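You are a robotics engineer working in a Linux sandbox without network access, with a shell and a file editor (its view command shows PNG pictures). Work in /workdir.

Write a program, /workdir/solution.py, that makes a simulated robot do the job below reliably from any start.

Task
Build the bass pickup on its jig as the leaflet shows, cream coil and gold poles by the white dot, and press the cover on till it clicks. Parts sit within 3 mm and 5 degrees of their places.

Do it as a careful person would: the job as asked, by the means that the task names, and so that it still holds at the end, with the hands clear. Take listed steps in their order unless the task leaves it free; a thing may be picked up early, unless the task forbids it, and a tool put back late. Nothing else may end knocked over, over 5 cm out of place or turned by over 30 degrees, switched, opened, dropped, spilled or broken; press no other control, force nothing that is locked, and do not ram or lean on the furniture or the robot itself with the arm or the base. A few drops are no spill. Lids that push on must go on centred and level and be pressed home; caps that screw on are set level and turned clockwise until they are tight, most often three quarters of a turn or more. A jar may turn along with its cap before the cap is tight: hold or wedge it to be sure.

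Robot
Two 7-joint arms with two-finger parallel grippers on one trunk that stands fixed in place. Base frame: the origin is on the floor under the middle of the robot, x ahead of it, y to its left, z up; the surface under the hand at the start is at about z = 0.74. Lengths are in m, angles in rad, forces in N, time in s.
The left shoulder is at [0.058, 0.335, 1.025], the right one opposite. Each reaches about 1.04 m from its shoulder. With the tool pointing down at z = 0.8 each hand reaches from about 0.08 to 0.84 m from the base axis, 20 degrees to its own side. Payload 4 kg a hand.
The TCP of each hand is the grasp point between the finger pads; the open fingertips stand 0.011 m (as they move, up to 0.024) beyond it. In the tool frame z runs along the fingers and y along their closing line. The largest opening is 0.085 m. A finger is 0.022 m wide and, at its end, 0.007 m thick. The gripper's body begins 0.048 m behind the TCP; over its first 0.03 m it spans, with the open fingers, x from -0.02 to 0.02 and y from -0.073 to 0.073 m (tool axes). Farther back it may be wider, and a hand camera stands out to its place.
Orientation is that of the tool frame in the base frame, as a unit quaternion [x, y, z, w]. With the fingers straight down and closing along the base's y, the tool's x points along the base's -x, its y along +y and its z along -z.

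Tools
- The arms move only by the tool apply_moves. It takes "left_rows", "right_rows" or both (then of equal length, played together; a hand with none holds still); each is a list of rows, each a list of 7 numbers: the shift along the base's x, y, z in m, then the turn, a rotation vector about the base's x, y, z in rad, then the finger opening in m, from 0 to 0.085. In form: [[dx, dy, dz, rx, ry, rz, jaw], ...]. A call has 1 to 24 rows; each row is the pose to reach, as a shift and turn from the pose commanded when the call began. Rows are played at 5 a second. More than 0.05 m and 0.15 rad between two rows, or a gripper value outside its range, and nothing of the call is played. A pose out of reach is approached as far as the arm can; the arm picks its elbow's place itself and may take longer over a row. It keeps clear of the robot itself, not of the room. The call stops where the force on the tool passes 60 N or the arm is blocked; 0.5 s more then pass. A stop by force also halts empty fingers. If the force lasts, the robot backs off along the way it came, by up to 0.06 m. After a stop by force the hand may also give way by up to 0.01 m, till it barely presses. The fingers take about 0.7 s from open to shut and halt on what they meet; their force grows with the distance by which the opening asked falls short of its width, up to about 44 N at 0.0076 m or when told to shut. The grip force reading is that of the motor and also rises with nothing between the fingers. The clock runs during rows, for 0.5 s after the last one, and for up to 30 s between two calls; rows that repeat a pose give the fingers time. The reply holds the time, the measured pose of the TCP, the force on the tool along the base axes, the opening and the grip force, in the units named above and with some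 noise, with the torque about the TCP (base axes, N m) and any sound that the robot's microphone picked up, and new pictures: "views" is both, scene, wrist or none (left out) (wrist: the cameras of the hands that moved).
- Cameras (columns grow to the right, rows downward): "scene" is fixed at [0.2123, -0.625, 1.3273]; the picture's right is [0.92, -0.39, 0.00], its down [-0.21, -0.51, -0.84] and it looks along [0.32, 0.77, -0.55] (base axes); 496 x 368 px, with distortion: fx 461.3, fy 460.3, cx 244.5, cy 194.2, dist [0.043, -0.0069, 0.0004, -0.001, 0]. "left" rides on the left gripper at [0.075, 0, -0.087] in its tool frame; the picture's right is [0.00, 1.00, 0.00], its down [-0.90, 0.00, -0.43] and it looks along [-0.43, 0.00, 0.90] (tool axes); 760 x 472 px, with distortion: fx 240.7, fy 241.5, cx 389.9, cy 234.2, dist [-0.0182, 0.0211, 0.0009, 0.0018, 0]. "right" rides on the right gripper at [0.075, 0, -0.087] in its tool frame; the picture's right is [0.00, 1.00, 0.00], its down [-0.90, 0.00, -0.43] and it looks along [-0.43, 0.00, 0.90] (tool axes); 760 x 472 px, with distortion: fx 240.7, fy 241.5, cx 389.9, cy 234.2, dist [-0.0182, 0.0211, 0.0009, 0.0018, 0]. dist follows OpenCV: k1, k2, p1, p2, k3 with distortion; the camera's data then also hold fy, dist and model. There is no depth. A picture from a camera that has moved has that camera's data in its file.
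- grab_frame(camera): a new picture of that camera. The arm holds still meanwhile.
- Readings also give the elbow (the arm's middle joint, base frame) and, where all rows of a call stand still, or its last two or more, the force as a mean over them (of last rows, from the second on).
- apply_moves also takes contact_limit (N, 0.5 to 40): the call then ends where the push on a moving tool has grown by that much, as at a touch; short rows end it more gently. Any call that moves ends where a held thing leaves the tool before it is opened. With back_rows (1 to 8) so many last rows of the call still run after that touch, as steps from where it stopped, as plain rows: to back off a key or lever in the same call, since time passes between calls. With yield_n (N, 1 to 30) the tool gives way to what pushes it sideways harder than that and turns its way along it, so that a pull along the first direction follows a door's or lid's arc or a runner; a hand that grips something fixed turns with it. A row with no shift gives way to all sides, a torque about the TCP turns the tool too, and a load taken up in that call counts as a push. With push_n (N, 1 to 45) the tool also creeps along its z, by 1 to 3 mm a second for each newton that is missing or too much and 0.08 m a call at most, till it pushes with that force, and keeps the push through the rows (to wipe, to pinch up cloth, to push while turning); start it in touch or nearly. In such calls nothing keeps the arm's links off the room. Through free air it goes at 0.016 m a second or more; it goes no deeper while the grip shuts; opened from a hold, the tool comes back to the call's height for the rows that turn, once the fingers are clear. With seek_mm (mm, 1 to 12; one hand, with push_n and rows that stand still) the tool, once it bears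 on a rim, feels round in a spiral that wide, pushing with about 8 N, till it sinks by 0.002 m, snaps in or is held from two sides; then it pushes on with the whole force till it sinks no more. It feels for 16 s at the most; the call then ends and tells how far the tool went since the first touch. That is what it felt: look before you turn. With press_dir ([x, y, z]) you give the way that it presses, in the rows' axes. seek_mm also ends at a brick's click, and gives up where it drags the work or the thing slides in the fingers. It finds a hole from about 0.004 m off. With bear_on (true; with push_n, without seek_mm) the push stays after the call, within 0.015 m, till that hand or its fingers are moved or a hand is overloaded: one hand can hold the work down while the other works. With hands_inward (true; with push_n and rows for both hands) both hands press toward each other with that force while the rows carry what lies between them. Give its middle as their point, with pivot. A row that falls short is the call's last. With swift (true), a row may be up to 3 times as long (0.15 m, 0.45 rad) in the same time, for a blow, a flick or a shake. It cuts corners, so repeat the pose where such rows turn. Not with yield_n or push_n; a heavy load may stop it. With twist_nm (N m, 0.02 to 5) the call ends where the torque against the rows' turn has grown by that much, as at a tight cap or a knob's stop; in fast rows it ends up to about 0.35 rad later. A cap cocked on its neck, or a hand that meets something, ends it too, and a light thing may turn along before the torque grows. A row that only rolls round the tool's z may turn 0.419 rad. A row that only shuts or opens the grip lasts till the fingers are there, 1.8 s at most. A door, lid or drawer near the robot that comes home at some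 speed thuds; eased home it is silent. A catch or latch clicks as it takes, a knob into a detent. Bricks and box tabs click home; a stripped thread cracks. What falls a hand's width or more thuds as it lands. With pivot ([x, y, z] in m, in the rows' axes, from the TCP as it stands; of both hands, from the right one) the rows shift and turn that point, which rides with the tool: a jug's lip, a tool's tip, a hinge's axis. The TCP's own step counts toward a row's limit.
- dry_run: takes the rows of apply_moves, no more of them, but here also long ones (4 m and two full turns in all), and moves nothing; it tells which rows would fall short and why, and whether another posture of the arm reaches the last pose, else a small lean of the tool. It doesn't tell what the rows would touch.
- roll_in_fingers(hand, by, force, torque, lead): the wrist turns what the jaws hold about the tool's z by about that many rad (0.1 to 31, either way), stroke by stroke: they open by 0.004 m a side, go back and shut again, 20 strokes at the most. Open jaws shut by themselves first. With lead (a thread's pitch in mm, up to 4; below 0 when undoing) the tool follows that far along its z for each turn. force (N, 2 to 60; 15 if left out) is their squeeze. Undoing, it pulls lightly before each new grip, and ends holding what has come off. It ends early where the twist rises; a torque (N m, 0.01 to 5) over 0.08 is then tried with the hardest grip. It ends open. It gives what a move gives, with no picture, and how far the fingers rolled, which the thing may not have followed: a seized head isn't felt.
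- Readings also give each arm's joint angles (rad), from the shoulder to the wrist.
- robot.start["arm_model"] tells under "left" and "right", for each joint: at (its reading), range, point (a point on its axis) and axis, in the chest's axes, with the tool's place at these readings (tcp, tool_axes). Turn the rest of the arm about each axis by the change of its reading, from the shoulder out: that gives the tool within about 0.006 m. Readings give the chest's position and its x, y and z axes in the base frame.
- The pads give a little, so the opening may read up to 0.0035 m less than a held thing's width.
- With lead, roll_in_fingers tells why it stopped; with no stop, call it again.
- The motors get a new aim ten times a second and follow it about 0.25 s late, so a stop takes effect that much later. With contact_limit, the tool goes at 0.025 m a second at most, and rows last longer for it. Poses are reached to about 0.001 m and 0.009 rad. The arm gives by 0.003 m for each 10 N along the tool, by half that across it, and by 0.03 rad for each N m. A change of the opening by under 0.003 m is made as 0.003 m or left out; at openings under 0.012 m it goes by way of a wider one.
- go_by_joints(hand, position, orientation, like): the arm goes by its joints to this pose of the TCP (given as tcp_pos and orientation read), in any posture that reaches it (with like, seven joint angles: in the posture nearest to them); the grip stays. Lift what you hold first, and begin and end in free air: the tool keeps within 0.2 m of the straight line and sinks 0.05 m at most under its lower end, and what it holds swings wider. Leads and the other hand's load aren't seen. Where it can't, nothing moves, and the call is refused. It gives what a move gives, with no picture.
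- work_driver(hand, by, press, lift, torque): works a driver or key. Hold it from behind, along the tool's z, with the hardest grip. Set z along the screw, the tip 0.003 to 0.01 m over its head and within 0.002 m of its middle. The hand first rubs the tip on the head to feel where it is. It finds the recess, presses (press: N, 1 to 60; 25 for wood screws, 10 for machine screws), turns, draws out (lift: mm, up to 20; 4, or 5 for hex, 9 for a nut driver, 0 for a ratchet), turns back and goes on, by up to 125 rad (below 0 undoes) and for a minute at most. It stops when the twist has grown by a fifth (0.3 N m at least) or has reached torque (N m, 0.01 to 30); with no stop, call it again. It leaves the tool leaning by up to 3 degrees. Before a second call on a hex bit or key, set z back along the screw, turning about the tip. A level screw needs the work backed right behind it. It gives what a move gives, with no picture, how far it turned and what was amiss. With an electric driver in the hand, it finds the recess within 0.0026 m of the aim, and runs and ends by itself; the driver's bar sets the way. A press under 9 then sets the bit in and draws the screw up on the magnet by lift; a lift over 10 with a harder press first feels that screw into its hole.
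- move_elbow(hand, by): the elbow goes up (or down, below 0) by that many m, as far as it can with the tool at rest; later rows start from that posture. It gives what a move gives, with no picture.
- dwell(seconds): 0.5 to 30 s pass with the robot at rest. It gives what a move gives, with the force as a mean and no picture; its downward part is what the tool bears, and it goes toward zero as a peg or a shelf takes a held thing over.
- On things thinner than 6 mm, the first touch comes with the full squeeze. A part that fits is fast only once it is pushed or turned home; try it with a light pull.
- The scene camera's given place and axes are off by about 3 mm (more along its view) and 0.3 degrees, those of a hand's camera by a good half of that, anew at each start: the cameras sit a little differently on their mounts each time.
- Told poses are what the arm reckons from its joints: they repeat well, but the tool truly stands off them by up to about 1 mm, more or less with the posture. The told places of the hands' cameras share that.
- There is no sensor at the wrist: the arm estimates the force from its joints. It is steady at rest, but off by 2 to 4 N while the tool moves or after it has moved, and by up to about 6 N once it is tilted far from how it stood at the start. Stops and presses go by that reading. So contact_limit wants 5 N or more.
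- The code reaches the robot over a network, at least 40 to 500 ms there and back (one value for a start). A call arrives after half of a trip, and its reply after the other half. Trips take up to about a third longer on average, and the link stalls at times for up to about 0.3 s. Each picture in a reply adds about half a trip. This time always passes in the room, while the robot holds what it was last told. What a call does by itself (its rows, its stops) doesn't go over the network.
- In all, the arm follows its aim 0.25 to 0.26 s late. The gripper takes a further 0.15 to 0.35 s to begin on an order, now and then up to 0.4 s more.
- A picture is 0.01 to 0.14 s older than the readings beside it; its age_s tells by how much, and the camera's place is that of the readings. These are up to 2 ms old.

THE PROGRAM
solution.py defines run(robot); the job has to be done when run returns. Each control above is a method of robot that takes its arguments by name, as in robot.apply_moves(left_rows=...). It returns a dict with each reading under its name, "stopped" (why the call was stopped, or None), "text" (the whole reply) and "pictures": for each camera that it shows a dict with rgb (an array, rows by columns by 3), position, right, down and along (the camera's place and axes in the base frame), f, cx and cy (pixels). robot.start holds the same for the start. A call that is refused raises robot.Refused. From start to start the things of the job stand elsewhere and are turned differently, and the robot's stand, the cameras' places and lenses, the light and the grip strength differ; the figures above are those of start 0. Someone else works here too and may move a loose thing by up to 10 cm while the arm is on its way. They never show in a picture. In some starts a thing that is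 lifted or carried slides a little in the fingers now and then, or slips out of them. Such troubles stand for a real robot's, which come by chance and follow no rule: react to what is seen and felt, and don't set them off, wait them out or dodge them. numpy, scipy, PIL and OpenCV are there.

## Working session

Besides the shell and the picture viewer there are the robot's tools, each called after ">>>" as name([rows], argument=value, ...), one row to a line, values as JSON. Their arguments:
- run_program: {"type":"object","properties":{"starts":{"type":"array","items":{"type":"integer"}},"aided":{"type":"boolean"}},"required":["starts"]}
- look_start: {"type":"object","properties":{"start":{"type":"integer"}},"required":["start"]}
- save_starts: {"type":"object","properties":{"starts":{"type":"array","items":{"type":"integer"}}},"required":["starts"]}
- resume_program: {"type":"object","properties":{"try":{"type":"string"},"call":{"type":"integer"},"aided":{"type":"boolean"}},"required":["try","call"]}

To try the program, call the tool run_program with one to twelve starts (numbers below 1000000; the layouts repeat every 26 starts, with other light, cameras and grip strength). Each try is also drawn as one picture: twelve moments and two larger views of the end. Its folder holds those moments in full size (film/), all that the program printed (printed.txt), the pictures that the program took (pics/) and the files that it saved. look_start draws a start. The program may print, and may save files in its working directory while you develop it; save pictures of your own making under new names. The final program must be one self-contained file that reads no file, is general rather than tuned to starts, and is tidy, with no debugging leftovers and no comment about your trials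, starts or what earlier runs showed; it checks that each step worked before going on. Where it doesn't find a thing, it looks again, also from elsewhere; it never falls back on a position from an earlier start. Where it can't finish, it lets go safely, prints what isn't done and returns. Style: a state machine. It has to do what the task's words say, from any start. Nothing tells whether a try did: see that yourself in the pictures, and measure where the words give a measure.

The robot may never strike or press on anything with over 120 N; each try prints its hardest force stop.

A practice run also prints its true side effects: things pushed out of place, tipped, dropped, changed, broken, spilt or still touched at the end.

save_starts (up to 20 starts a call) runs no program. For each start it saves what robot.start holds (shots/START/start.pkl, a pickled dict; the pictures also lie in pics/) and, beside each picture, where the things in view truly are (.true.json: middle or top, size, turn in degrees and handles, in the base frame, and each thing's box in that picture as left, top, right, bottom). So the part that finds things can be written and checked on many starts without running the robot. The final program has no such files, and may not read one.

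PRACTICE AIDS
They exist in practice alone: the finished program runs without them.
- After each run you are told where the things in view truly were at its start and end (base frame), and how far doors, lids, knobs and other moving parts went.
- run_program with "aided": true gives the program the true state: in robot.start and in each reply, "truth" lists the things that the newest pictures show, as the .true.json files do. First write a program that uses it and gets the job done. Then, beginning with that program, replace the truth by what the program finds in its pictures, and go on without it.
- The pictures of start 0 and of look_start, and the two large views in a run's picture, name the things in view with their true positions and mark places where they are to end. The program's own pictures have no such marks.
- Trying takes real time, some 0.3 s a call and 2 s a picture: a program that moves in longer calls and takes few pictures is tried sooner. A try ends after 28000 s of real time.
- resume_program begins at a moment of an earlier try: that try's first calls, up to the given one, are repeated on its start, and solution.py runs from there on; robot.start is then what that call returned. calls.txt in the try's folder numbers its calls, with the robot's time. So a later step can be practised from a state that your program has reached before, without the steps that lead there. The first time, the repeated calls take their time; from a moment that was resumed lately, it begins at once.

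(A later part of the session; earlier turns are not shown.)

```bash
cd /workdir && ls && wc -l p*.py && cat mk.sh
```

```text
base.py
calib.pkl
cam.py
crop.py
dev_collect.py
dev_load.py
dev_log.py
dv.py
e1.py
ed.py
fit0.py
inj_drop.py
inj_off.py
lg.py
lg2.py
lst.py
lst.txt
mk.sh
p1_core.py
p2_shapes.py
p3_vision.py
p4_arm.py
p5_bench.py
p6_plan.py
p7_job.py
pics
runs
shots
solution.py
start0
t1.py
t10.py
t11.py
t12.py
t13.py
t14.py
t15.py
t16.py
t17.py
t18.py
t19.py
t2.py
t3.py
t4.py
t5.py
t6.py
t7.py
t8.py
t9.py
v
x005.npy
   83 p1_core.py
  167 p2_shapes.py
  537 p3_vision.py
  179 p4_arm.py
  138 p5_bench.py
  221 p6_plan.py
  461 p7_job.py
 1786 total
#!/bin/bash
cd /workdir
if [ "$1" = final ]; then cat p[1-8]_*.py | grep -v '# DEV$' > solution.py; else cat p[1-8]_*.py dev_log.py $1 > solution.py; fi
python -c "import ast;ast.parse(open('solution.py').read())"
```

```bash
cd /workdir && cat p1_core.py p2_shapes.py
```

```text
from dataclasses import dataclass, field
from functools import cache, cached_property
from itertools import product

import cv2
import numpy as np
from scipy.spatial.transform import Rotation

MM = 0.001
DEG = np.pi / 180


# --------------------------------------------------------------------------------------
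# Poses (4 x 4 matrices)
# --------------------------------------------------------------------------------------

def pose(position=(0, 0, 0), turn=(0, 0, 0)):
    """A pose from a position and a rotation vector."""
    result = np.eye(4)
    result[:3, :3] = Rotation.from_rotvec(turn).as_matrix()
    result[:3, 3] = position
    return result


def flat(x, y, z, yaw):
    return pose((x, y, z), (0, 0, yaw))


def shifted(start, shift):
    """The pose moved along the base's axes."""
    return pose(shift) @ start


def raised(start, height):
    return shifted(start, (0, 0, height))


def carry(frame, points):
    """Points given in a frame, in the frame's parent."""
    return np.asarray(points, float) @ frame[:3, :3].T + frame[:3, 3]


def inverse(frame):
    return np.linalg.inv(frame)


def turn_of(frame):
    return Rotation.from_matrix(frame[:3, :3]).as_rotvec()


def yaw_of(frame):
    return np.arctan2(frame[1, 0], frame[0, 0])


def tilt_of(frame):
    """The angle between a frame's z and the vertical, whichever end is up."""
    return np.arccos(min(1.0, abs(frame[2, 2])))


def wrapped(angle, period=2 * np.pi):
    return (angle + period / 2) % period - period / 2


POINTING_DOWN = pose(turn=(0, np.pi, 0))
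HALF_TURN = pose(turn=(0, 0, np.pi))


def tool_pose(position, yaw, lean=(0, 0)):
    """The tool pointing down, turned by yaw, with its tip then swung along lean (x, y; rad)."""
    return pose(position, (lean[1], -lean[0], 0)) @ flat(0, 0, 0, yaw) @ POINTING_DOWN


def tool_angles(tool):
    """The yaw and the lean of a tool pose."""
    out = tool[:2, 2]
    lean = out * np.arccos(np.clip(-tool[2, 2], -1, 1)) / max(np.linalg.norm(out), 1e-9)
    return yaw_of(pose(turn=(-lean[1], lean[0], 0)) @ tool @ POINTING_DOWN), lean


def close(first, second, distance, angle):
    """Whether two poses differ by less than a distance and an angle."""
    offset = inverse(first) @ second
    return np.linalg.norm(offset[:3, 3]) < distance and np.linalg.norm(turn_of(offset)) < angle


# --------------------------------------------------------------------------------------
# Shapes. A thing's frame lies in the middle of its foot, with x along its length.
# An edge sample is a row of 10: point, tangent, outward direction, and whether the inner
# side is the brighter (1), the darker (-1) or either (0).
# --------------------------------------------------------------------------------------

HOLE_ROW = np.array([-28.5, -9.5, 9.5, 28.5]) * MM
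ROW_OFFSET = 11.3 * MM
POLE_RADIUS = 4.75 * MM
POLE_LENGTH = 22 * MM


def ring(x, y, z, radius, count, shade=0):
    angle = (np.arange(count) + 0.5) * 2 * np.pi / count
    cos, sin, zero = np.cos(angle), np.sin(angle), np.zeros(count)
    return np.column_stack([x + radius * cos, y + radius * sin, zero + z,
                            -sin, cos, zero, cos, sin, zero, zero + shade])


def outline(corners, z, spacing, spare=1.5 * MM):
    """Samples along a counter-clockwise polygon, clear of its corners."""
    rows = []
    for start, end in zip(corners, np.roll(corners, -1, 0)):
        length = np.linalg.norm(end - start)
        tx, ty = (end - start) / length
        for run in np.linspace(spare, length - spare, max(3, int(length / spacing))):
            rows.append([start[0] + tx * run, start[1] + ty * run, z, tx, ty, 0, ty, -tx, 0, 0])
    return np.array(rows)


def rectangle(half_x, half_y):
    return np.array([(1, -1), (1, 1), (-1, 1), (-1, -1)]) * (half_x, half_y)


def box(low, high):
    return np.array(list(product(*zip(low, high))))


def coil_outline():
    rows = []
    for sx, sy in product((-1, 1), repeat=2):
        arc = ring(sx * 34 * MM, sy * 2 * MM, 13 * MM, 9 * MM, 16)
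        rows.append(arc[(arc[:, 6] * sx > 0) & (arc[:, 7] * sy > 0)])
    straight = outline(rectangle(34 * MM, 11 * MM), 13 * MM, 4 * MM)
    return np.vstack(rows + [straight[straight[:, 6] == 0]])


def holes(xs, ys, z, radius, count, shade=-1):
    return np.vstack([ring(x, y, z, radius, count, shade) for x in xs for y in ys])


@dataclass(eq=False)
class Shape:
    """A block with an outline (rim), marks on its top and a colour relative to the table's."""
    name: str
    size: np.ndarray
    face: float
    colour: tuple
    rim: np.ndarray
    wall: float = 0.0
    marks: np.ndarray = field(default_factory=lambda: np.zeros((0, 10)))
    solids: list = field(default_factory=list)

    def edges(self, eye):
        """What shows from the eye: the outline against the background, and the marks."""
        level = self.rim[:, 2].max(initial=0)
        facing = ((eye - self.rim[:, :3]) * self.rim[:, 6:9]).sum(1) > 0
        foot = self.rim[facing != (eye[2] < level - self.wall)]
        foot[:, 2] -= self.wall
        return np.vstack([self.rim[facing != (eye[2] > level)], foot] + [self.marks] * int(eye[2] > level))

    def body_points(self):
        """Points that show the shape's colour."""
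        points = np.full((21, 3), self.face)
        points[:, 0] = np.linspace(-0.36, 0.36, len(points)) * self.size[0]
        points[:, 1] = np.resize((-0.38, 0.38), len(points)) * self.size[1]
        return points

    def corners(self, margin=0.0):
        half = self.size[:2] / 2 + margin
        return box((*-half, 0), (*half, self.size[2]))


class Pole(Shape):
    def edges(self, eye):
        """The ends that show from the eye and the two sides of the barrel."""
        toward = eye[:2] / max(np.linalg.norm(eye[:2]), 1e-9)
        rows = []
        for end, shoulder, shows in ((POLE_LENGTH, POLE_LENGTH - MM, eye[2] > POLE_LENGTH + 0.02),
                                     (0, MM, eye[2] < -0.02)):
            circle = ring(0, 0, shoulder, POLE_RADIUS, 20)
            if shows:
                rows += [circle, ring(0, 0, end, POLE_RADIUS - MM, 12)]
            else:
                rows.append(circle[circle[:, 6:8] @ toward > 0.3])
        slant = np.linalg.norm(eye[:2]) / np.linalg.norm(eye)
        for sign, z in product((-1, 1), np.linspace(2 * MM, 20 * MM, int(12 * slant))):
            nx, ny = -sign * toward[1], sign * toward[0]
            rows.append([[nx * POLE_RADIUS, ny * POLE_RADIUS, z, 0, 0, 1, nx, ny, 0, 0]])
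        return np.vstack(rows)


def millimetres(*values):
    return np.array(values, float) * MM


def blocks(*sizes):
    """Boxes on the foot, mirrored in x and y: (x, y, half length, half width, height) in mm."""
    return [box((sx * x - dx, sy * y - dy, 0), (sx * x + dx, sy * y + dy, z)) * MM
            for x, y, dx, dy, z in sizes for sx, sy in product((-1, 1), repeat=2)]


# A colour is a range each of brightness, of red over green and of green over blue.
PLATE_CORNERS = millimetres((46, -25), (46, -7), (60, -7), (60, 7), (46, 7), (46, 25))
COIL_MARKS = np.vstack([holes(HOLE_ROW, [0], 13 * MM, 5.05 * MM, 16),
                        holes(millimetres(-38.2, 38.2), [0], 13 * MM, 1.9 * MM, 8)])
JIG_SCREWS = holes(millimetres(-69, 69), millimetres(-39, 39), 20.2 * MM, 3.5 * MM, 16, 1)
JIG_DOT = ring(0, 38 * MM, 20 * MM, 7 * MM, 32, 1)

JIG = Shape("jig", millimetres(160, 100, 20), 20 * MM, ((0.25, 0.85), (0.27, 0.85), (0.02, 0.36)),
            outline(rectangle(80 * MM, 50 * MM), 19.5 * MM, 8 * MM, 4 * MM), 19.5 * MM,
            np.vstack([JIG_SCREWS, JIG_DOT]), blocks((40, 25, 40, 25, 20), (54, 0, 2, 2, 28)))
JIG_MARKS = Shape("jig's marks", JIG.size, JIG.face, JIG.colour, np.zeros((0, 10)), 0.0, JIG.marks)
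HOLDER = Shape("pole holder", millimetres(144, 72, 15), 15 * MM,
               ((0.65, 1.4), (0.18, 0.45), (0.2, 0.46)),
               outline(rectangle(72 * MM, 36 * MM), 15 * MM, 6 * MM), 15 * MM)
PLATE = Shape("base plate", millimetres(120, 50, 17.5), 1.5 * MM,
              ((0.3, 2.5), (-0.15, 0.65), (0.42, 1.2)),
              outline(np.vstack([PLATE_CORNERS, -PLATE_CORNERS]), 1.5 * MM, 3 * MM), 1.5 * MM,
              holes(millimetres(-54, 54), [0], 1.1 * MM, 2.5 * MM, 12, 0),
              blocks((23, 12.5, 23, 12.5, 1.5), (53, 0, 7, 7, 1.5), (20, 21.5, 20, 1, 7.5),
                     (38.2, 11.3, 1.5, 1.5, 17.5)))
BAR = Shape("ferrite bar", millimetres(64, 12, 6), 6 * MM, ((0.3, 0.72), (-0.1, 0.14), (-0.15, 0.1)),
            outline(rectangle(31.85 * MM, 5.95 * MM), 5.65 * MM, 1.5 * MM), 5.2 * MM)
CREAM = Shape("cream coil", millimetres(86, 22, 13), 13 * MM, ((0.95, 2.5), (-0.1, 0.16), (0.09, 0.34)),
              coil_outline(), 0.6 * MM, COIL_MARKS)
BLACK = Shape("black coil", millimetres(86, 22, 13), 13 * MM, ((0.12, 0.52), (-0.12, 0.2), (-0.15, 0.16)),
              coil_outline(), 0.6 * MM, COIL_MARKS)
COVER = Shape("cover", millimetres(92, 50, 21), 21 * MM, ((0.25, 1.2), (0.85, 2.0), (-0.15, 0.15)),
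              outline(rectangle(46 * MM, 25 * MM), 21 * MM, 4 * MM, 4 * MM), 21 * MM,
              holes(HOLE_ROW, (-ROW_OFFSET, ROW_OFFSET), 21 * MM, 5.6 * MM, 12))
GOLD = Pole("gold pole", millimetres(9.5, 9.5, 22), POLE_LENGTH,
            ((0.2, 2.5), (-0.15, 0.7), (0.3, 1.3)), ring(0, 0, POLE_LENGTH, POLE_RADIUS, 16))
SILVER = Pole("silver pole", GOLD.size, POLE_LENGTH,
              ((0.3, 2.5), (-0.15, 0.2), (-0.15, 0.2)), GOLD.rim)
POLE_HEAD = Shape("pole's head", GOLD.size, POLE_LENGTH, GOLD.colour,
                  ring(0, 0, POLE_LENGTH - MM, POLE_RADIUS, 24), 0.0,
                  ring(0, 0, POLE_LENGTH, POLE_RADIUS - MM, 16))
TABLE_COLOUR = ((0.5, 1.3), (-0.07, 0.09), (-0.08, 0.09))


def tip_length(width):
    """How far the fingertips stand beyond the TCP at this opening."""
    return np.interp(width, millimetres(0, 22, 35, 50, 60, 70, 85),
                     millimetres(24, 24, 23.1, 21, 18.9, 16.3, 11.2))


def finger_hulls(width):
    """Corner points, in the tool frame, of each finger's pad, back and links."""
    gap, tip = width / 2, tip_length(width)
    pad = box((-11 * MM, gap, tip - 40 * MM), (11 * MM, gap + 7 * MM, tip))
    back = box((-9 * MM, gap + 7 * MM, tip - 50 * MM), (9 * MM, gap + 15 * MM, tip - 11 * MM))
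    links = np.vstack([box((-19 * MM, gap + 2 * MM, tip - 46 * MM), (19 * MM, gap + 22 * MM, tip - 38 * MM)),
                       box((-20 * MM, 8 * MM, -70 * MM), (20 * MM, 73 * MM, -55 * MM))])
    return [hull * (1, sign, 1) for hull in (pad, back, links) for sign in (-1, 1)]
```

```bash
cd /workdir && cat p3_vision.py
```

```text
# --------------------------------------------------------------------------------------
# Pictures
# --------------------------------------------------------------------------------------

def sample(image, pixels, blend=cv2.INTER_LINEAR):
    """The image at a 2D array of pixel positions; zero off the picture."""
    return cv2.remap(image, pixels.astype(np.float32), None, blend)


def likeness(tones, colour):
    """From 0 to 1: how well tones lie in the ranges of a colour."""
    low, high = np.array(colour, np.float32).T
    return np.clip(0.5 + np.minimum(tones - low, high - tones) / (0.12, 0.06, 0.06), 0, 1).min(-1)


def camera_pose(picture):
    """The camera's pose as the robot tells it."""
    axes = np.column_stack([picture[axis] for axis in ("right", "down", "along")])
    return pose(picture["position"], Rotation.from_matrix(axes).as_rotvec())


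class View:
    """A picture from a hand's camera, with the hand as it stood then."""

    def __init__(self, picture, hand):
        self.hand, self.tool, self.width = hand, hand.tool, hand.width
        self.rgb = np.asarray(picture["rgb"], np.float32)
        self.focal = np.array([picture["f"], picture.get("fy", picture["f"])])
        self.middle = np.array([picture["cx"], picture["cy"]])
        self.dist = np.array(picture.get("dist", np.zeros(5)), float)
        self.grains = {}

    @property
    def camera(self):
        return self.tool @ self.hand.mount

    def project(self, points, camera=None):
        """The pixels of points of the base frame; far off the picture for those out of view."""
        camera = self.camera if camera is None else camera
        local = (np.asarray(points) - camera[:3, 3]) @ camera[:3, :3]
        depth = np.maximum(local[..., 2], 1e-4)
        x, y = np.clip(local[..., 0] / depth, -3, 3), np.clip(local[..., 1] / depth, -3, 3)
        k1, k2, p1, p2, k3 = self.dist
        r2 = x * x + y * y
        capped = np.minimum(r2, 4.0)
        scale = 1 + capped * (k1 + capped * (k2 + capped * k3))
        return np.stack([x * scale + 2 * p1 * x * y + p2 * (r2 + 2 * x * x),
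                         y * scale + 2 * p2 * x * y + p1 * (r2 + 2 * y * y)],
                        -1) * self.focal + self.middle

    def mask_without(self, hulls, mask):
        """A copy of the mask with the pictures of these convex bodies cut out."""
        mask = mask.copy()
        for hull in hulls:
            corners = cv2.convexHull(np.round(self.project(hull)).astype(np.int32))
            cv2.fillConvexPoly(mask, corners, 0)
        return mask

    @cached_property
    def clear(self):
        """1 where the gripper does not cover the picture."""
        mask = np.zeros(self.rgb.shape[:2], np.float32)
        palm = self.project(carry(self.tool, (0, 0, -40 * MM)))[1]
        mask[3:int(palm), 3:-3] = 1
        mask = self.mask_without([carry(self.tool, hull) for hull in finger_hulls(self.width)], mask)
        return cv2.erode(mask, np.ones((3, 3), np.uint8))

    @cached_property
    def tones(self):
        """Brightness, red over green and green over blue, all relative to the table's grey."""
        rgb = cv2.GaussianBlur(self.rgb, (0, 0), 0.7)
        pixels = rgb[::4, ::4][self.clear[::4, ::4] > 0]
        peak = pixels.max(1)
        grey = pixels[(peak - pixels.min(1) < 0.3 * peak) & (peak > 50)]
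        rgb = rgb / np.median(grey if len(grey) > 100 else pixels + 1, 0)
        bright = rgb.mean(2)
        return np.dstack([bright, (rgb[..., 0] - rgb[..., 1]) / (bright + 0.02),
                          (rgb[..., 1] - rgb[..., 2]) / (bright + 0.02)]).astype(np.float32)

    def grain(self, blur):
        if blur not in self.grains:
            self.grains[blur] = edge_field(self.rgb, blur)
        return self.grains[blur]


def edge_field(rgb, blur):
    """Each pixel's edge direction as a doubled angle, 1 long on clear edges, 0 on plain areas."""
    level = np.sqrt(cv2.GaussianBlur(rgb, (0, 0), blur) + 10)
    gx, gy = (cv2.Sobel(level, -1, dx, 1 - dx) / 8 for dx in (1, 0))
    xx, yy, xy = (gx * gx).mean(2), (gy * gy).mean(2), (gx * gy).mean(2)
    return np.dstack([xx - yy, 2 * xy]) / (xx + yy + 0.012)[..., None]


# --------------------------------------------------------------------------------------
# Fitting shapes to pictures
# --------------------------------------------------------------------------------------

def edges_in(view, shape, place, mask):
    """The shape's edge samples that are open to the view, their pixels and outward normals."""
    edges = shape.edges(carry(inverse(place), view.camera[:3, 3]))
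    pixels, along, out = (view.project(carry(place, edges[:, :3] + 1e-4 * shift))
                          for shift in (0, edges[:, 3:6], edges[:, 6:9]))
    normals = (along - pixels)[:, ::-1] * (1, -1)
    normals /= np.linalg.norm(normals, axis=1, keepdims=True) + 1e-12
    normals *= np.where(((out - pixels) * normals).sum(1) < 0, -1, 1)[:, None]
    shown = sample(mask, pixels[None])[0] > 0.99
    return edges[shown], pixels[shown], normals[shown]


def projected(view, trials, points):
    """The pixels of a thing's points, a row for each trial pose."""
    return view.project(points @ trials[:, :3, :3].transpose(0, 2, 1) + trials[:, None, :3, 3])


def agreement(views, shape, place, trials, blur=0.7):
    """For each trial pose near a place: how well the pictures' edges bear it out (up to 1)."""
    total, count = np.zeros(len(trials)), 0
    for view in views:
        edges, _, normals = edges_in(view, shape, place, view.clear)
        if len(edges):
            doubled = np.column_stack([normals[:, 0] ** 2 - normals[:, 1] ** 2, 2 * normals.prod(1)])
            total += (sample(view.grain(blur), projected(view, trials, edges[:, :3])) * doubled).sum((1, 2))
            count += len(edges)
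    return total / max(count, 20)


def support(views, shape, place):
    return agreement(views, shape, place, place[None])[0]


def varied(place, steps):
    """The place moved by each row of steps along and about its own axes."""
    moves = np.tile(np.eye(4), (len(steps), 1, 1))
    moves[:, :3, :3], moves[:, :3, 3] = Rotation.from_rotvec(steps[:, 3:]).as_matrix(), steps[:, :3]
    return place @ moves


def comb(views, shape, place, reach, step):
    """The best pose on a grid round a place, with a reach and a step for each of its own axes."""
    counts = np.round(reach / np.maximum(step, 1e-9))
    trials = varied(place, np.array(list(product(*(np.arange(-count, count + 1) for count in counts)))) * step)
    return trials[np.argmax(agreement(views, shape, place, trials))]


def home_in(views, shape, place):
    """The best pose in all six freedoms, by random trials that close in on colour and edges."""
    draws = np.random.default_rng(0)
    mean, spread = np.zeros(6), np.diag(freedom(6, 4, 7, 12, 9, 5) ** 2)
    for blur in (2.5,) * 6 + (1.4,) * 5 + (0.7,) * 4:
        steps = draws.multivariate_normal(mean, spread, 400)
        trials = varied(place, steps)
        score = agreement(views, shape, varied(place, mean[None])[0], trials, blur) + 0.4 * np.mean(
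            [likeness(sample(view.tones, projected(view, trials, shape.body_points())), shape.colour)
             for view in views], (0, 2))
        best = steps[np.argsort(score)[-40:]]
        mean, spread = best.mean(0), 0.25 * spread + 0.75 * np.cov(best.T)
    return refine(views, shape, varied(place, mean[None])[0], freedom(1.5, 1.5, 1.5, 3, 2, 1.5))


def nearest_edges(view, shape, place, reach, mask):
    """Edge samples paired with the strongest picture edge within reach (pixels) of each."""
    edges, pixels, normals = edges_in(view, shape, place, mask)
    if not len(edges):
        return edges[:, :3], pixels, normals
    offsets = np.arange(-reach - 0.75, reach + 0.76, 0.25)
    profile = sample(view.rgb, pixels[:, None] + normals[:, None] * offsets[:, None], cv2.INTER_CUBIC)
    fall = profile[:, :-4] - profile[:, 4:]
    strength = np.where(edges[:, 9:] == 0, np.linalg.norm(fall, axis=2),
                        fall.sum(2) * edges[:, 9:] / np.sqrt(3))
    peak = strength.argmax(1)
    good = (peak > 0) & (peak < strength.shape[1] - 1) & (strength.max(1) > 6)
    before, at, after = (strength[good, peak[good] + step] for step in (-1, 0, 1))
    found = offsets[peak[good] + 2] + 0.125 * (before - after) / np.minimum(before - 2 * at + after, -1e-6)
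    return edges[good, :3], pixels[good] + normals[good] * found[:, None], normals[good]


def adjust(views, pairs, placed, guess, reach):
    """The values, each of unit spread, for which placed(values) lays the samples on their edges."""
    def misses(values):
        place = placed(values)
        return np.concatenate([((view.project(carry(place, points)) - pixels) * normals).sum(1)
                               for view, (points, pixels, normals) in zip(views, pairs)])

    unit = np.eye(len(guess))
    for _ in range(4):
        off = misses(guess)
        slopes = np.array([misses(guess + 0.01 * step) - off for step in unit]) / 0.01
        weighted = slopes / (0.25 + (off / (0.6 * reach)) ** 2)
        guess = guess - np.linalg.solve(weighted @ slopes.T + unit, weighted @ off + guess)
    return guess


def refine(views, shape, place, spread, hidden=(), reaches=(2.5, 1.5, 1.25), expected=None):
    """Fits a pose to the edges; spread is how far it may stray from the expected, by axis."""
    expected = place if expected is None else expected
    masks = [view.mask_without(hidden, view.clear) for view in views]
    spread = np.maximum(spread, 1e-7)
    offset = inverse(expected) @ place
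    guess = np.r_[offset[:3, 3], turn_of(offset)] / spread

    def placed(values):
        return expected @ pose(*np.split(values * spread, 2))

    for reach in reaches:
        pairs = [nearest_edges(view, shape, placed(guess), reach, mask)
                 for view, mask in zip(views, masks)]
        guess = adjust(views, pairs, placed, guess, reach)
    return placed(guess)


def freedom(x=0.0, y=0.0, z=0.0, roll=0.0, pitch=0.0, yaw=0.0):
    """Six amounts from millimetres and degrees."""
    return np.array([x * MM, y * MM, z * MM, roll * DEG, pitch * DEG, yaw * DEG])


def colour_share(views, shape, place):
    """How much of a block's top has its colour, in the view where most has."""
    shares = [0.0]
    for view in views:
        pixels = view.project(carry(place, shape.body_points()))[None]
        shown = sample(view.clear, pixels)[0] > 0.99
        if shown.sum() > 5:
            shares.append(likeness(sample(view.tones, pixels)[0][shown], shape.colour).mean())
    return max(shares)


def best_views(views, place, count):
    """The views that show a place from nearest and most from above."""
    around = carry(place, box((-0.012, -0.012, 0), (0.012, 0.012, 0.02)))
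    rated = []
    for view in views:
        ray = view.camera[:3, 3] - place[:3, 3]
        if sample(view.clear, view.project(around)[None]).min() > 0.99:
            rated.append((np.linalg.norm(ray) ** 2 / ray[2], len(rated), view))
    return [view for *_, view in sorted(rated)[:count]]


# --------------------------------------------------------------------------------------
# Finding things on the table
# --------------------------------------------------------------------------------------

LEAST_MERIT, SURE_MERIT = 0.56, 0.72


class Plan:
    """A grid over the table: rows run along the base's x, columns along its y."""

    def __init__(self, low, high, cell):
        self.low, self.cell = np.array(low), cell
        self.xy = np.dstack(np.meshgrid(np.arange(low[0], high[0], cell),
                                        np.arange(low[1], high[1], cell), indexing="ij"))

    def seen(self, view, z):
        """The pixel of each cell at this height, and how well the view shows it."""
        points = np.dstack([self.xy, np.full(self.xy.shape[:2], z)])
        pixels = view.project(points).astype(np.float32)
        ray = view.camera[:3, 3] - points
        steep = ray[..., 2] / np.linalg.norm(ray, axis=2)
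        shown = sample(cv2.erode(view.clear, np.ones((7, 7), np.uint8)), pixels)
        return pixels, (shown * np.where(steep > 0.5, steep ** 4, 0)).astype(np.float32)

    def blend(self, views, z, layer):
        """The mean over the views of layer(view, pixels)."""
        total, weights = 0, 0.05
        for view in views:
            pixels, weight = self.seen(view, z)
            if weight.any():
                values = np.atleast_3d(layer(view, pixels))
                total, weights = total + values * weight[..., None], weights + weight[..., None]
        return (total / weights).astype(np.float32)

    def cells(self, points):
        """Column and row of points of the base frame."""
        return ((np.asarray(points)[..., :2] - self.low) / self.cell)[..., ::-1]

    def cover(self, image, points, value):
        corners = cv2.convexHull(np.round(self.cells(points)).astype(np.int32))
        cv2.fillConvexPoly(image, corners, value)

    def peaks(self, score, apart, floor, count):
        """The strongest local maxima, as (row, column)."""
        size = 2 * int(apart / self.cell) + 1
        top = (score >= cv2.dilate(score, np.ones((size, size), np.uint8))) & (score > floor)
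        cells = []
        for cell in sorted(zip(*np.nonzero(top)), key=lambda cell: -score[cell]):
            if len(cells) < count and all(np.hypot(*np.subtract(cell, other)) > size / 2 for other in cells):
                cells.append(cell)
        return cells


@dataclass(eq=False)
class Thing:
    shape: Shape
    place: np.ndarray

    def corners(self, margin=0.0):
        return carry(self.place, self.shape.corners(margin))

    @property
    def middle(self):
        return carry(self.place, (0, 0, self.shape.size[2] / 2))

    @property
    def solids(self):
        return [carry(self.place, solid) for solid in self.shape.solids] or [self.corners()]

    @property
    def on_its_side(self):
        return tilt_of(self.place) > 55 * DEG

    def sliding(self, shift, turn):
        """The freedom, by its own axes, that it has on a level surface (mm, degrees)."""
        upward = abs(self.place[2, :3]) > 0.7
        turns = turn * upward * (1, 1, not isinstance(self.shape, Pole))
        return freedom(*shift * ~upward, *turns)

    def distance(self, point):
        """How far a point lies from its outline, as seen from above; 0 inside."""
        outline = cv2.convexHull(self.corners()[:, :2].astype(np.float32))
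        return max(0.0, -cv2.pointPolygonTest(outline, tuple(map(float, point[:2])), True))


def block_hints(views, plan, shape, level, taken, count):
    """Flat poses at this height where the block's colour fills its outline, each with a score."""
    tint = plan.blend(views, level + shape.face,
                      lambda view, pixels: likeness(sample(view.tones, pixels), shape.colour))[..., 0]
    for thing in taken:
        if thing.place[2, 3] + thing.shape.face > level + 8 * MM:
            plan.cover(tint, thing.corners(), 0)
    reach = int((shape.size[0] / 2 + 12 * MM) / plan.cell)
    x, y = np.mgrid[-reach:reach + 1, -reach:reach + 1] * plan.cell
    yaws, scores = np.arange(0, np.pi, 7.5 * DEG), []
    for yaw in yaws:
        outside = np.maximum(abs(x * np.cos(yaw) + y * np.sin(yaw)) - shape.size[0] / 2,
                             abs(y * np.cos(yaw) - x * np.sin(yaw)) - shape.size[1] / 2)
        inner, border = outside < 0, (outside > MM) & (outside < 8 * MM)
        scores.append(cv2.filter2D(tint, -1, inner / inner.sum() - border / border.sum(),
                                   borderType=cv2.BORDER_CONSTANT))
    best, turn = np.max(scores, 0), np.argmax(scores, 0)
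    return [(best[cell], flat(*plan.xy[cell], level, yaws[turn[cell]]))
            for cell in plan.peaks(best, 15 * MM, 0.15, count)]


def block_merit(views, shape, place):
    return support(views, shape, place) * (colour_share(views, shape, place) > 0.35)


def find_block(views, plan, shape, floor, taken, count=3):
    """The best match of a block that lies flat on the table, and its merit."""
    best, found = LEAST_MERIT, None
    for _, place in block_hints(views, plan, shape, floor, taken, 20):
        near = best_views(views, place, count)
        if near and best < SURE_MERIT:
            place = comb(near, shape, place, freedom(7.5, 4.5, yaw=7.5), freedom(1.5, 1.5, yaw=1.5))
            place = refine(near, shape, place, freedom(3, 3, yaw=3))
            if (merit := block_merit(near, shape, place)) > best:
                best, found = merit, Thing(shape, place)
    return best, found


def find_fallen(views, plan, shape, floor, taken):
    """The best match of a block that lies askew, on its side or on other things, and its merit."""
    hints = [hint for level in floor + millimetres(4, 13, 21, 28, 38)
             for hint in block_hints(views, plan, shape, level, taken, 4)]
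    best, found = LEAST_MERIT, None
    for _, start in sorted(hints, key=lambda hint: -hint[0])[:12]:
        near = best_views(views, start, 4)
        on_edge = start @ pose((0, shape.size[2] / 2, shape.size[1] / 2), (np.pi / 2, 0, 0))
        for place in [start] + [on_edge] * (shape is BAR):
            if len(near) > 1 and best < SURE_MERIT:
                thing = Thing(shape, home_in(near, shape, place))
                merit = block_merit(near, shape, thing.place)
                print("fallen", np.round(thing.middle / MM), round(tilt_of(thing.place) / DEG), round(merit, 2))  # DEV
                if merit > best and thing.corners()[:, 2].min() > floor - 3 * MM:
                    best, found = merit, thing
    return best, found


def find_jig(views, plan, floor):
    """The jig, turned so that its dot lies on its own +y side."""
    _, jig = find_block(views, plan, JIG, floor, [], count=1)
    if jig:
        def whiteness(place):
            spot = carry(place, box(millimetres(-3, 35, 20), millimetres(3, 41, 20)))
            return sum(sample(view.tones, view.project(spot)[None])[0, :, 0].mean()
                       for view in best_views(views, place, 4))
        jig.place = max((jig.place, jig.place @ HALF_TURN), key=whiteness)
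    return jig


def calibrate(hand, views, jig):
    """Fits the camera's mount and the jig's place to the jig's marks; tells how well they fit."""
    pairs = []
    for view in views:
        place = comb([view], JIG, jig.place, freedom(12, 12, yaw=2), freedom(0.75, 0.75, yaw=1))
        place = refine([view], JIG_MARKS, place, freedom(2, 2, 4, 0.5, 0.5, 1), reaches=(4, 3, 2))
        pairs.append(nearest_edges(view, JIG_MARKS, place, 1.5, view.clear))
    spread = np.r_[freedom(3, 3, 3, 0.4, 0.4, 0.4), 10 * MM, 10 * MM, 3 * DEG]

    def placed(values):
        shift = values * spread
        hand.mount = hand.told_mount @ pose(shift[:3], shift[3:6])
        return jig.place @ flat(shift[6], shift[7], 0, shift[8])

    guess = np.zeros(len(spread))
    for reach in (20, 4, 1.5, 1.25):
        guess = adjust(views, pairs, placed, guess, reach)
        if reach < 5:
            pairs = [nearest_edges(view, JIG_MARKS, placed(guess), 1.5, view.clear) for view in views]
    jig.place = placed(guess)
    return support(views, JIG_MARKS, jig.place)


def ring_kernel(radius, cell):
    """Filters for the two layers of an edge field that answer 1 to a circle of this radius."""
    reach = int(radius / cell) + 2
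    y, x = np.mgrid[-reach:reach + 1, -reach:reach + 1] * cell
    weight = np.clip(1 - abs(np.hypot(x, y) - radius) / (1.2 * cell), 0, 1)
    angle = 2 * np.arctan2(y, x)
    return np.cos(angle) * weight / weight.sum(), np.sin(angle) * weight / weight.sum()


def disc_scores(views, plan, z):
    """For each cell: how well the views show the round top of a pole there, at this height."""
    kernels = ring_kernel(POLE_RADIUS - 0.4 * MM, plan.cell)

    def layer(view, pixels):
        grain = edge_field(sample(view.rgb, pixels), 0.6)
        return sum(cv2.filter2D(grain[..., k], -1, kernel) for k, kernel in enumerate(kernels))

    return plan.blend(views, z, layer)[..., 0]


def goldness(views, place):
    """The share of a pole's picture that is yellow, glare apart."""
    body = carry(place, np.vstack([ring(0, 0, z, 2.5 * MM, 8)[:, :3] for z in np.linspace(4, 22, 7) * MM]))
    tones = []
    for view in views:
        pixels = view.project(body)[None]
        usable = (sample(view.clear, pixels)[0] > 0.99) & (sample(view.rgb, pixels)[0].min(1) < 235)
        tones += list(sample(view.tones, pixels)[0, usable, 2])
    return np.mean(np.array(tones + [0]) > 0.3)


def pole_of(views, place):
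    """A pole of the metal that the views show at this place."""
    return Thing(GOLD if goldness(views, place) > 0.4 else SILVER, place)


def standing_poles(views, plan, z, allowed, leaning):
    """Poles that stand at this height on the allowed cells, each with its merit."""
    score = disc_scores(views, plan, z + POLE_LENGTH - 0.5 * MM) * allowed
    for cell in plan.peaks(score, 6 * MM, 0.35, 14):
        place = flat(*plan.xy[cell], z, 0)
        near = best_views(views, place, 4)
        if near:
            if leaning:
                place = leaning_pole(near, place)
            else:
                place = refine(near, GOLD, place, freedom(1.5, 1.5), reaches=(2, 1.5, 1.25))
            yield support(near, GOLD, place), pole_of(near, place)


def leaning_pole(views, place):
    """Fits a pole that may lean, turning it about its top, which shows best."""
    top = pose((0, 0, POLE_LENGTH))
    trials = np.array([place @ top @ pose((0, 0, z), (roll, pitch, 0)) @ inverse(top)
                       for z in millimetres(-2, 0) for roll, pitch in product(np.arange(-3, 4) * 6 * DEG, repeat=2)])
    place = trials[np.argmax(agreement(views, GOLD, place, trials))]
    return refine(views, GOLD, place, freedom(3, 3, 2, 8, 8), reaches=(1.5, 1.5, 1.25))


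def lying_pose(x, y, z, yaw):
    """The pose of a pole that lies at this height with its middle over x, y."""
    return flat(x, y, z + POLE_RADIUS, yaw) @ pose((-POLE_LENGTH / 2, 0, 0), (0, np.pi / 2, 0))


def lying_poles(views, plan, z, allowed, slack=0.0):
    """Poles that lie at this height on the allowed cells, each with its merit."""
    grain = plan.blend(views, z + POLE_RADIUS, lambda view, pixels: edge_field(sample(view.rgb, pixels), 0.6))
    reach = int(15 * MM / plan.cell)
    x, y = np.mgrid[-reach:reach + 1, -reach:reach + 1] * plan.cell
    yaws, scores = np.arange(0, np.pi, 10 * DEG), []
    for yaw in yaws:
        along, across = abs(x * np.cos(yaw) + y * np.sin(yaw)), abs(y * np.cos(yaw) - x * np.sin(yaw))
        sides = (abs(across - POLE_RADIUS) < MM) & (along < 9 * MM)
        ends = (abs(along - POLE_LENGTH / 2) < 1.2 * MM) & (across < 3 * MM)
        scores.append(cv2.filter2D(grain @ np.float32((np.cos(2 * yaw), -np.sin(2 * yaw))), -1,
                                   0.6 * sides / sides.sum() - 0.4 * ends / ends.sum()))
    for cell in plan.peaks(np.max(scores, 0) * allowed, 8 * MM, 0.25, 6):
        place = lying_pose(*plan.xy[cell], z, yaws[np.argmax([score[cell] for score in scores])])
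        near = best_views(views, place, 4)
        if near:
            place = refine(near, GOLD, place, freedom(slack / MM, 2, 2, 8), reaches=(2, 1.5, 1.25))
            yield support(near, GOLD, place), pole_of(near, place)


# --------------------------------------------------------------------------------------
# Parts in the hand and on their seats
# --------------------------------------------------------------------------------------

def held_pose(view, held):
    """Where the view shows a held block; None if it has slid too far to be fitted as it is."""
    shape, expected = held.shape, view.tool @ held.place
    unmoved = refine([view], shape, expected, freedom(1, 0.5, yaw=0.7))
    place = comb([view], shape, expected, freedom(1, 0, 7, 0, 12), freedom(1, 0, 0.5, 0, 1))
    place = refine([view], shape, place, freedom(0.5, 0.5, 1, 0.5, 1.5, 0.7))
    print("free", np.round((inverse(expected) @ place)[:3, 3] / MM, 1), round(turn_of(inverse(expected) @ place)[1] / DEG, 1), round(support([view], shape, place), 2), end=" ")  # DEV
    if (support([view], shape, unmoved) > support([view], shape, place) - 0.06
            and close(unmoved, expected, 0.9 * MM, 2 * DEG)):
        place = unmoved
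    off = inverse(expected) @ place  # DEV
    print("held", np.round(off[:3, 3] / MM, 1), np.round(turn_of(off) / DEG, 1), round(support([view], shape, place), 2))  # DEV
    return place if support([view], shape, place) > 0.6 and close(place, expected, 6 * MM, 8 * DEG) else None


def seated_offset(views, shape, seat):
    """How a part that is on or above its seat stands off it; None if it is not there."""
    if isinstance(shape, Pole):
        rises = np.array([seat @ pose((0, 0, z)) for z in np.arange(-1, 19, 0.5) * MM])
        place = rises[np.argmax(agreement(views, POLE_HEAD, seat, rises))]
        place = refine(views, POLE_HEAD, place, freedom(0.4, 0.4, 1), reaches=(1.5, 1.25))
        top = carry(place, ring(0, 0, POLE_LENGTH, 2 * MM, 8)[:, :3])
        bright = min(np.median(sample(view.tones, view.project(top)[None])[0, :, 0]) for view in views)
        merit, least = support(views, POLE_HEAD, place) * (bright > 0.4), 0.3
        print("bright", round(bright, 2), end=" ")  # DEV
    else:
        rises = np.array([seat @ pose((x, y, z), (0, pitch, 0)) for x, y, z, pitch in product(
            millimetres(-1, 0, 1), millimetres(-1, 0, 1), np.arange(0, 21) * MM, np.arange(-6, 7) * 1.5 * DEG)])
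        place = rises[np.argmax(agreement(views, shape, seat, rises))]
        place = refine(views, shape, place, freedom(1, 1, 1.5, 1, 1.5, 1))
        merit, least = block_merit(views, shape, place), 0.65
    offset = inverse(seat) @ place
    print("seated", np.round(offset[:3, 3] / MM, 1), np.round(turn_of(offset) / DEG, 1), round(merit, 2))  # DEV
    return offset if merit > least and np.linalg.norm(offset[:2, 3]) < 2.5 * MM and abs(yaw_of(offset)) < 3 * DEG else None
```

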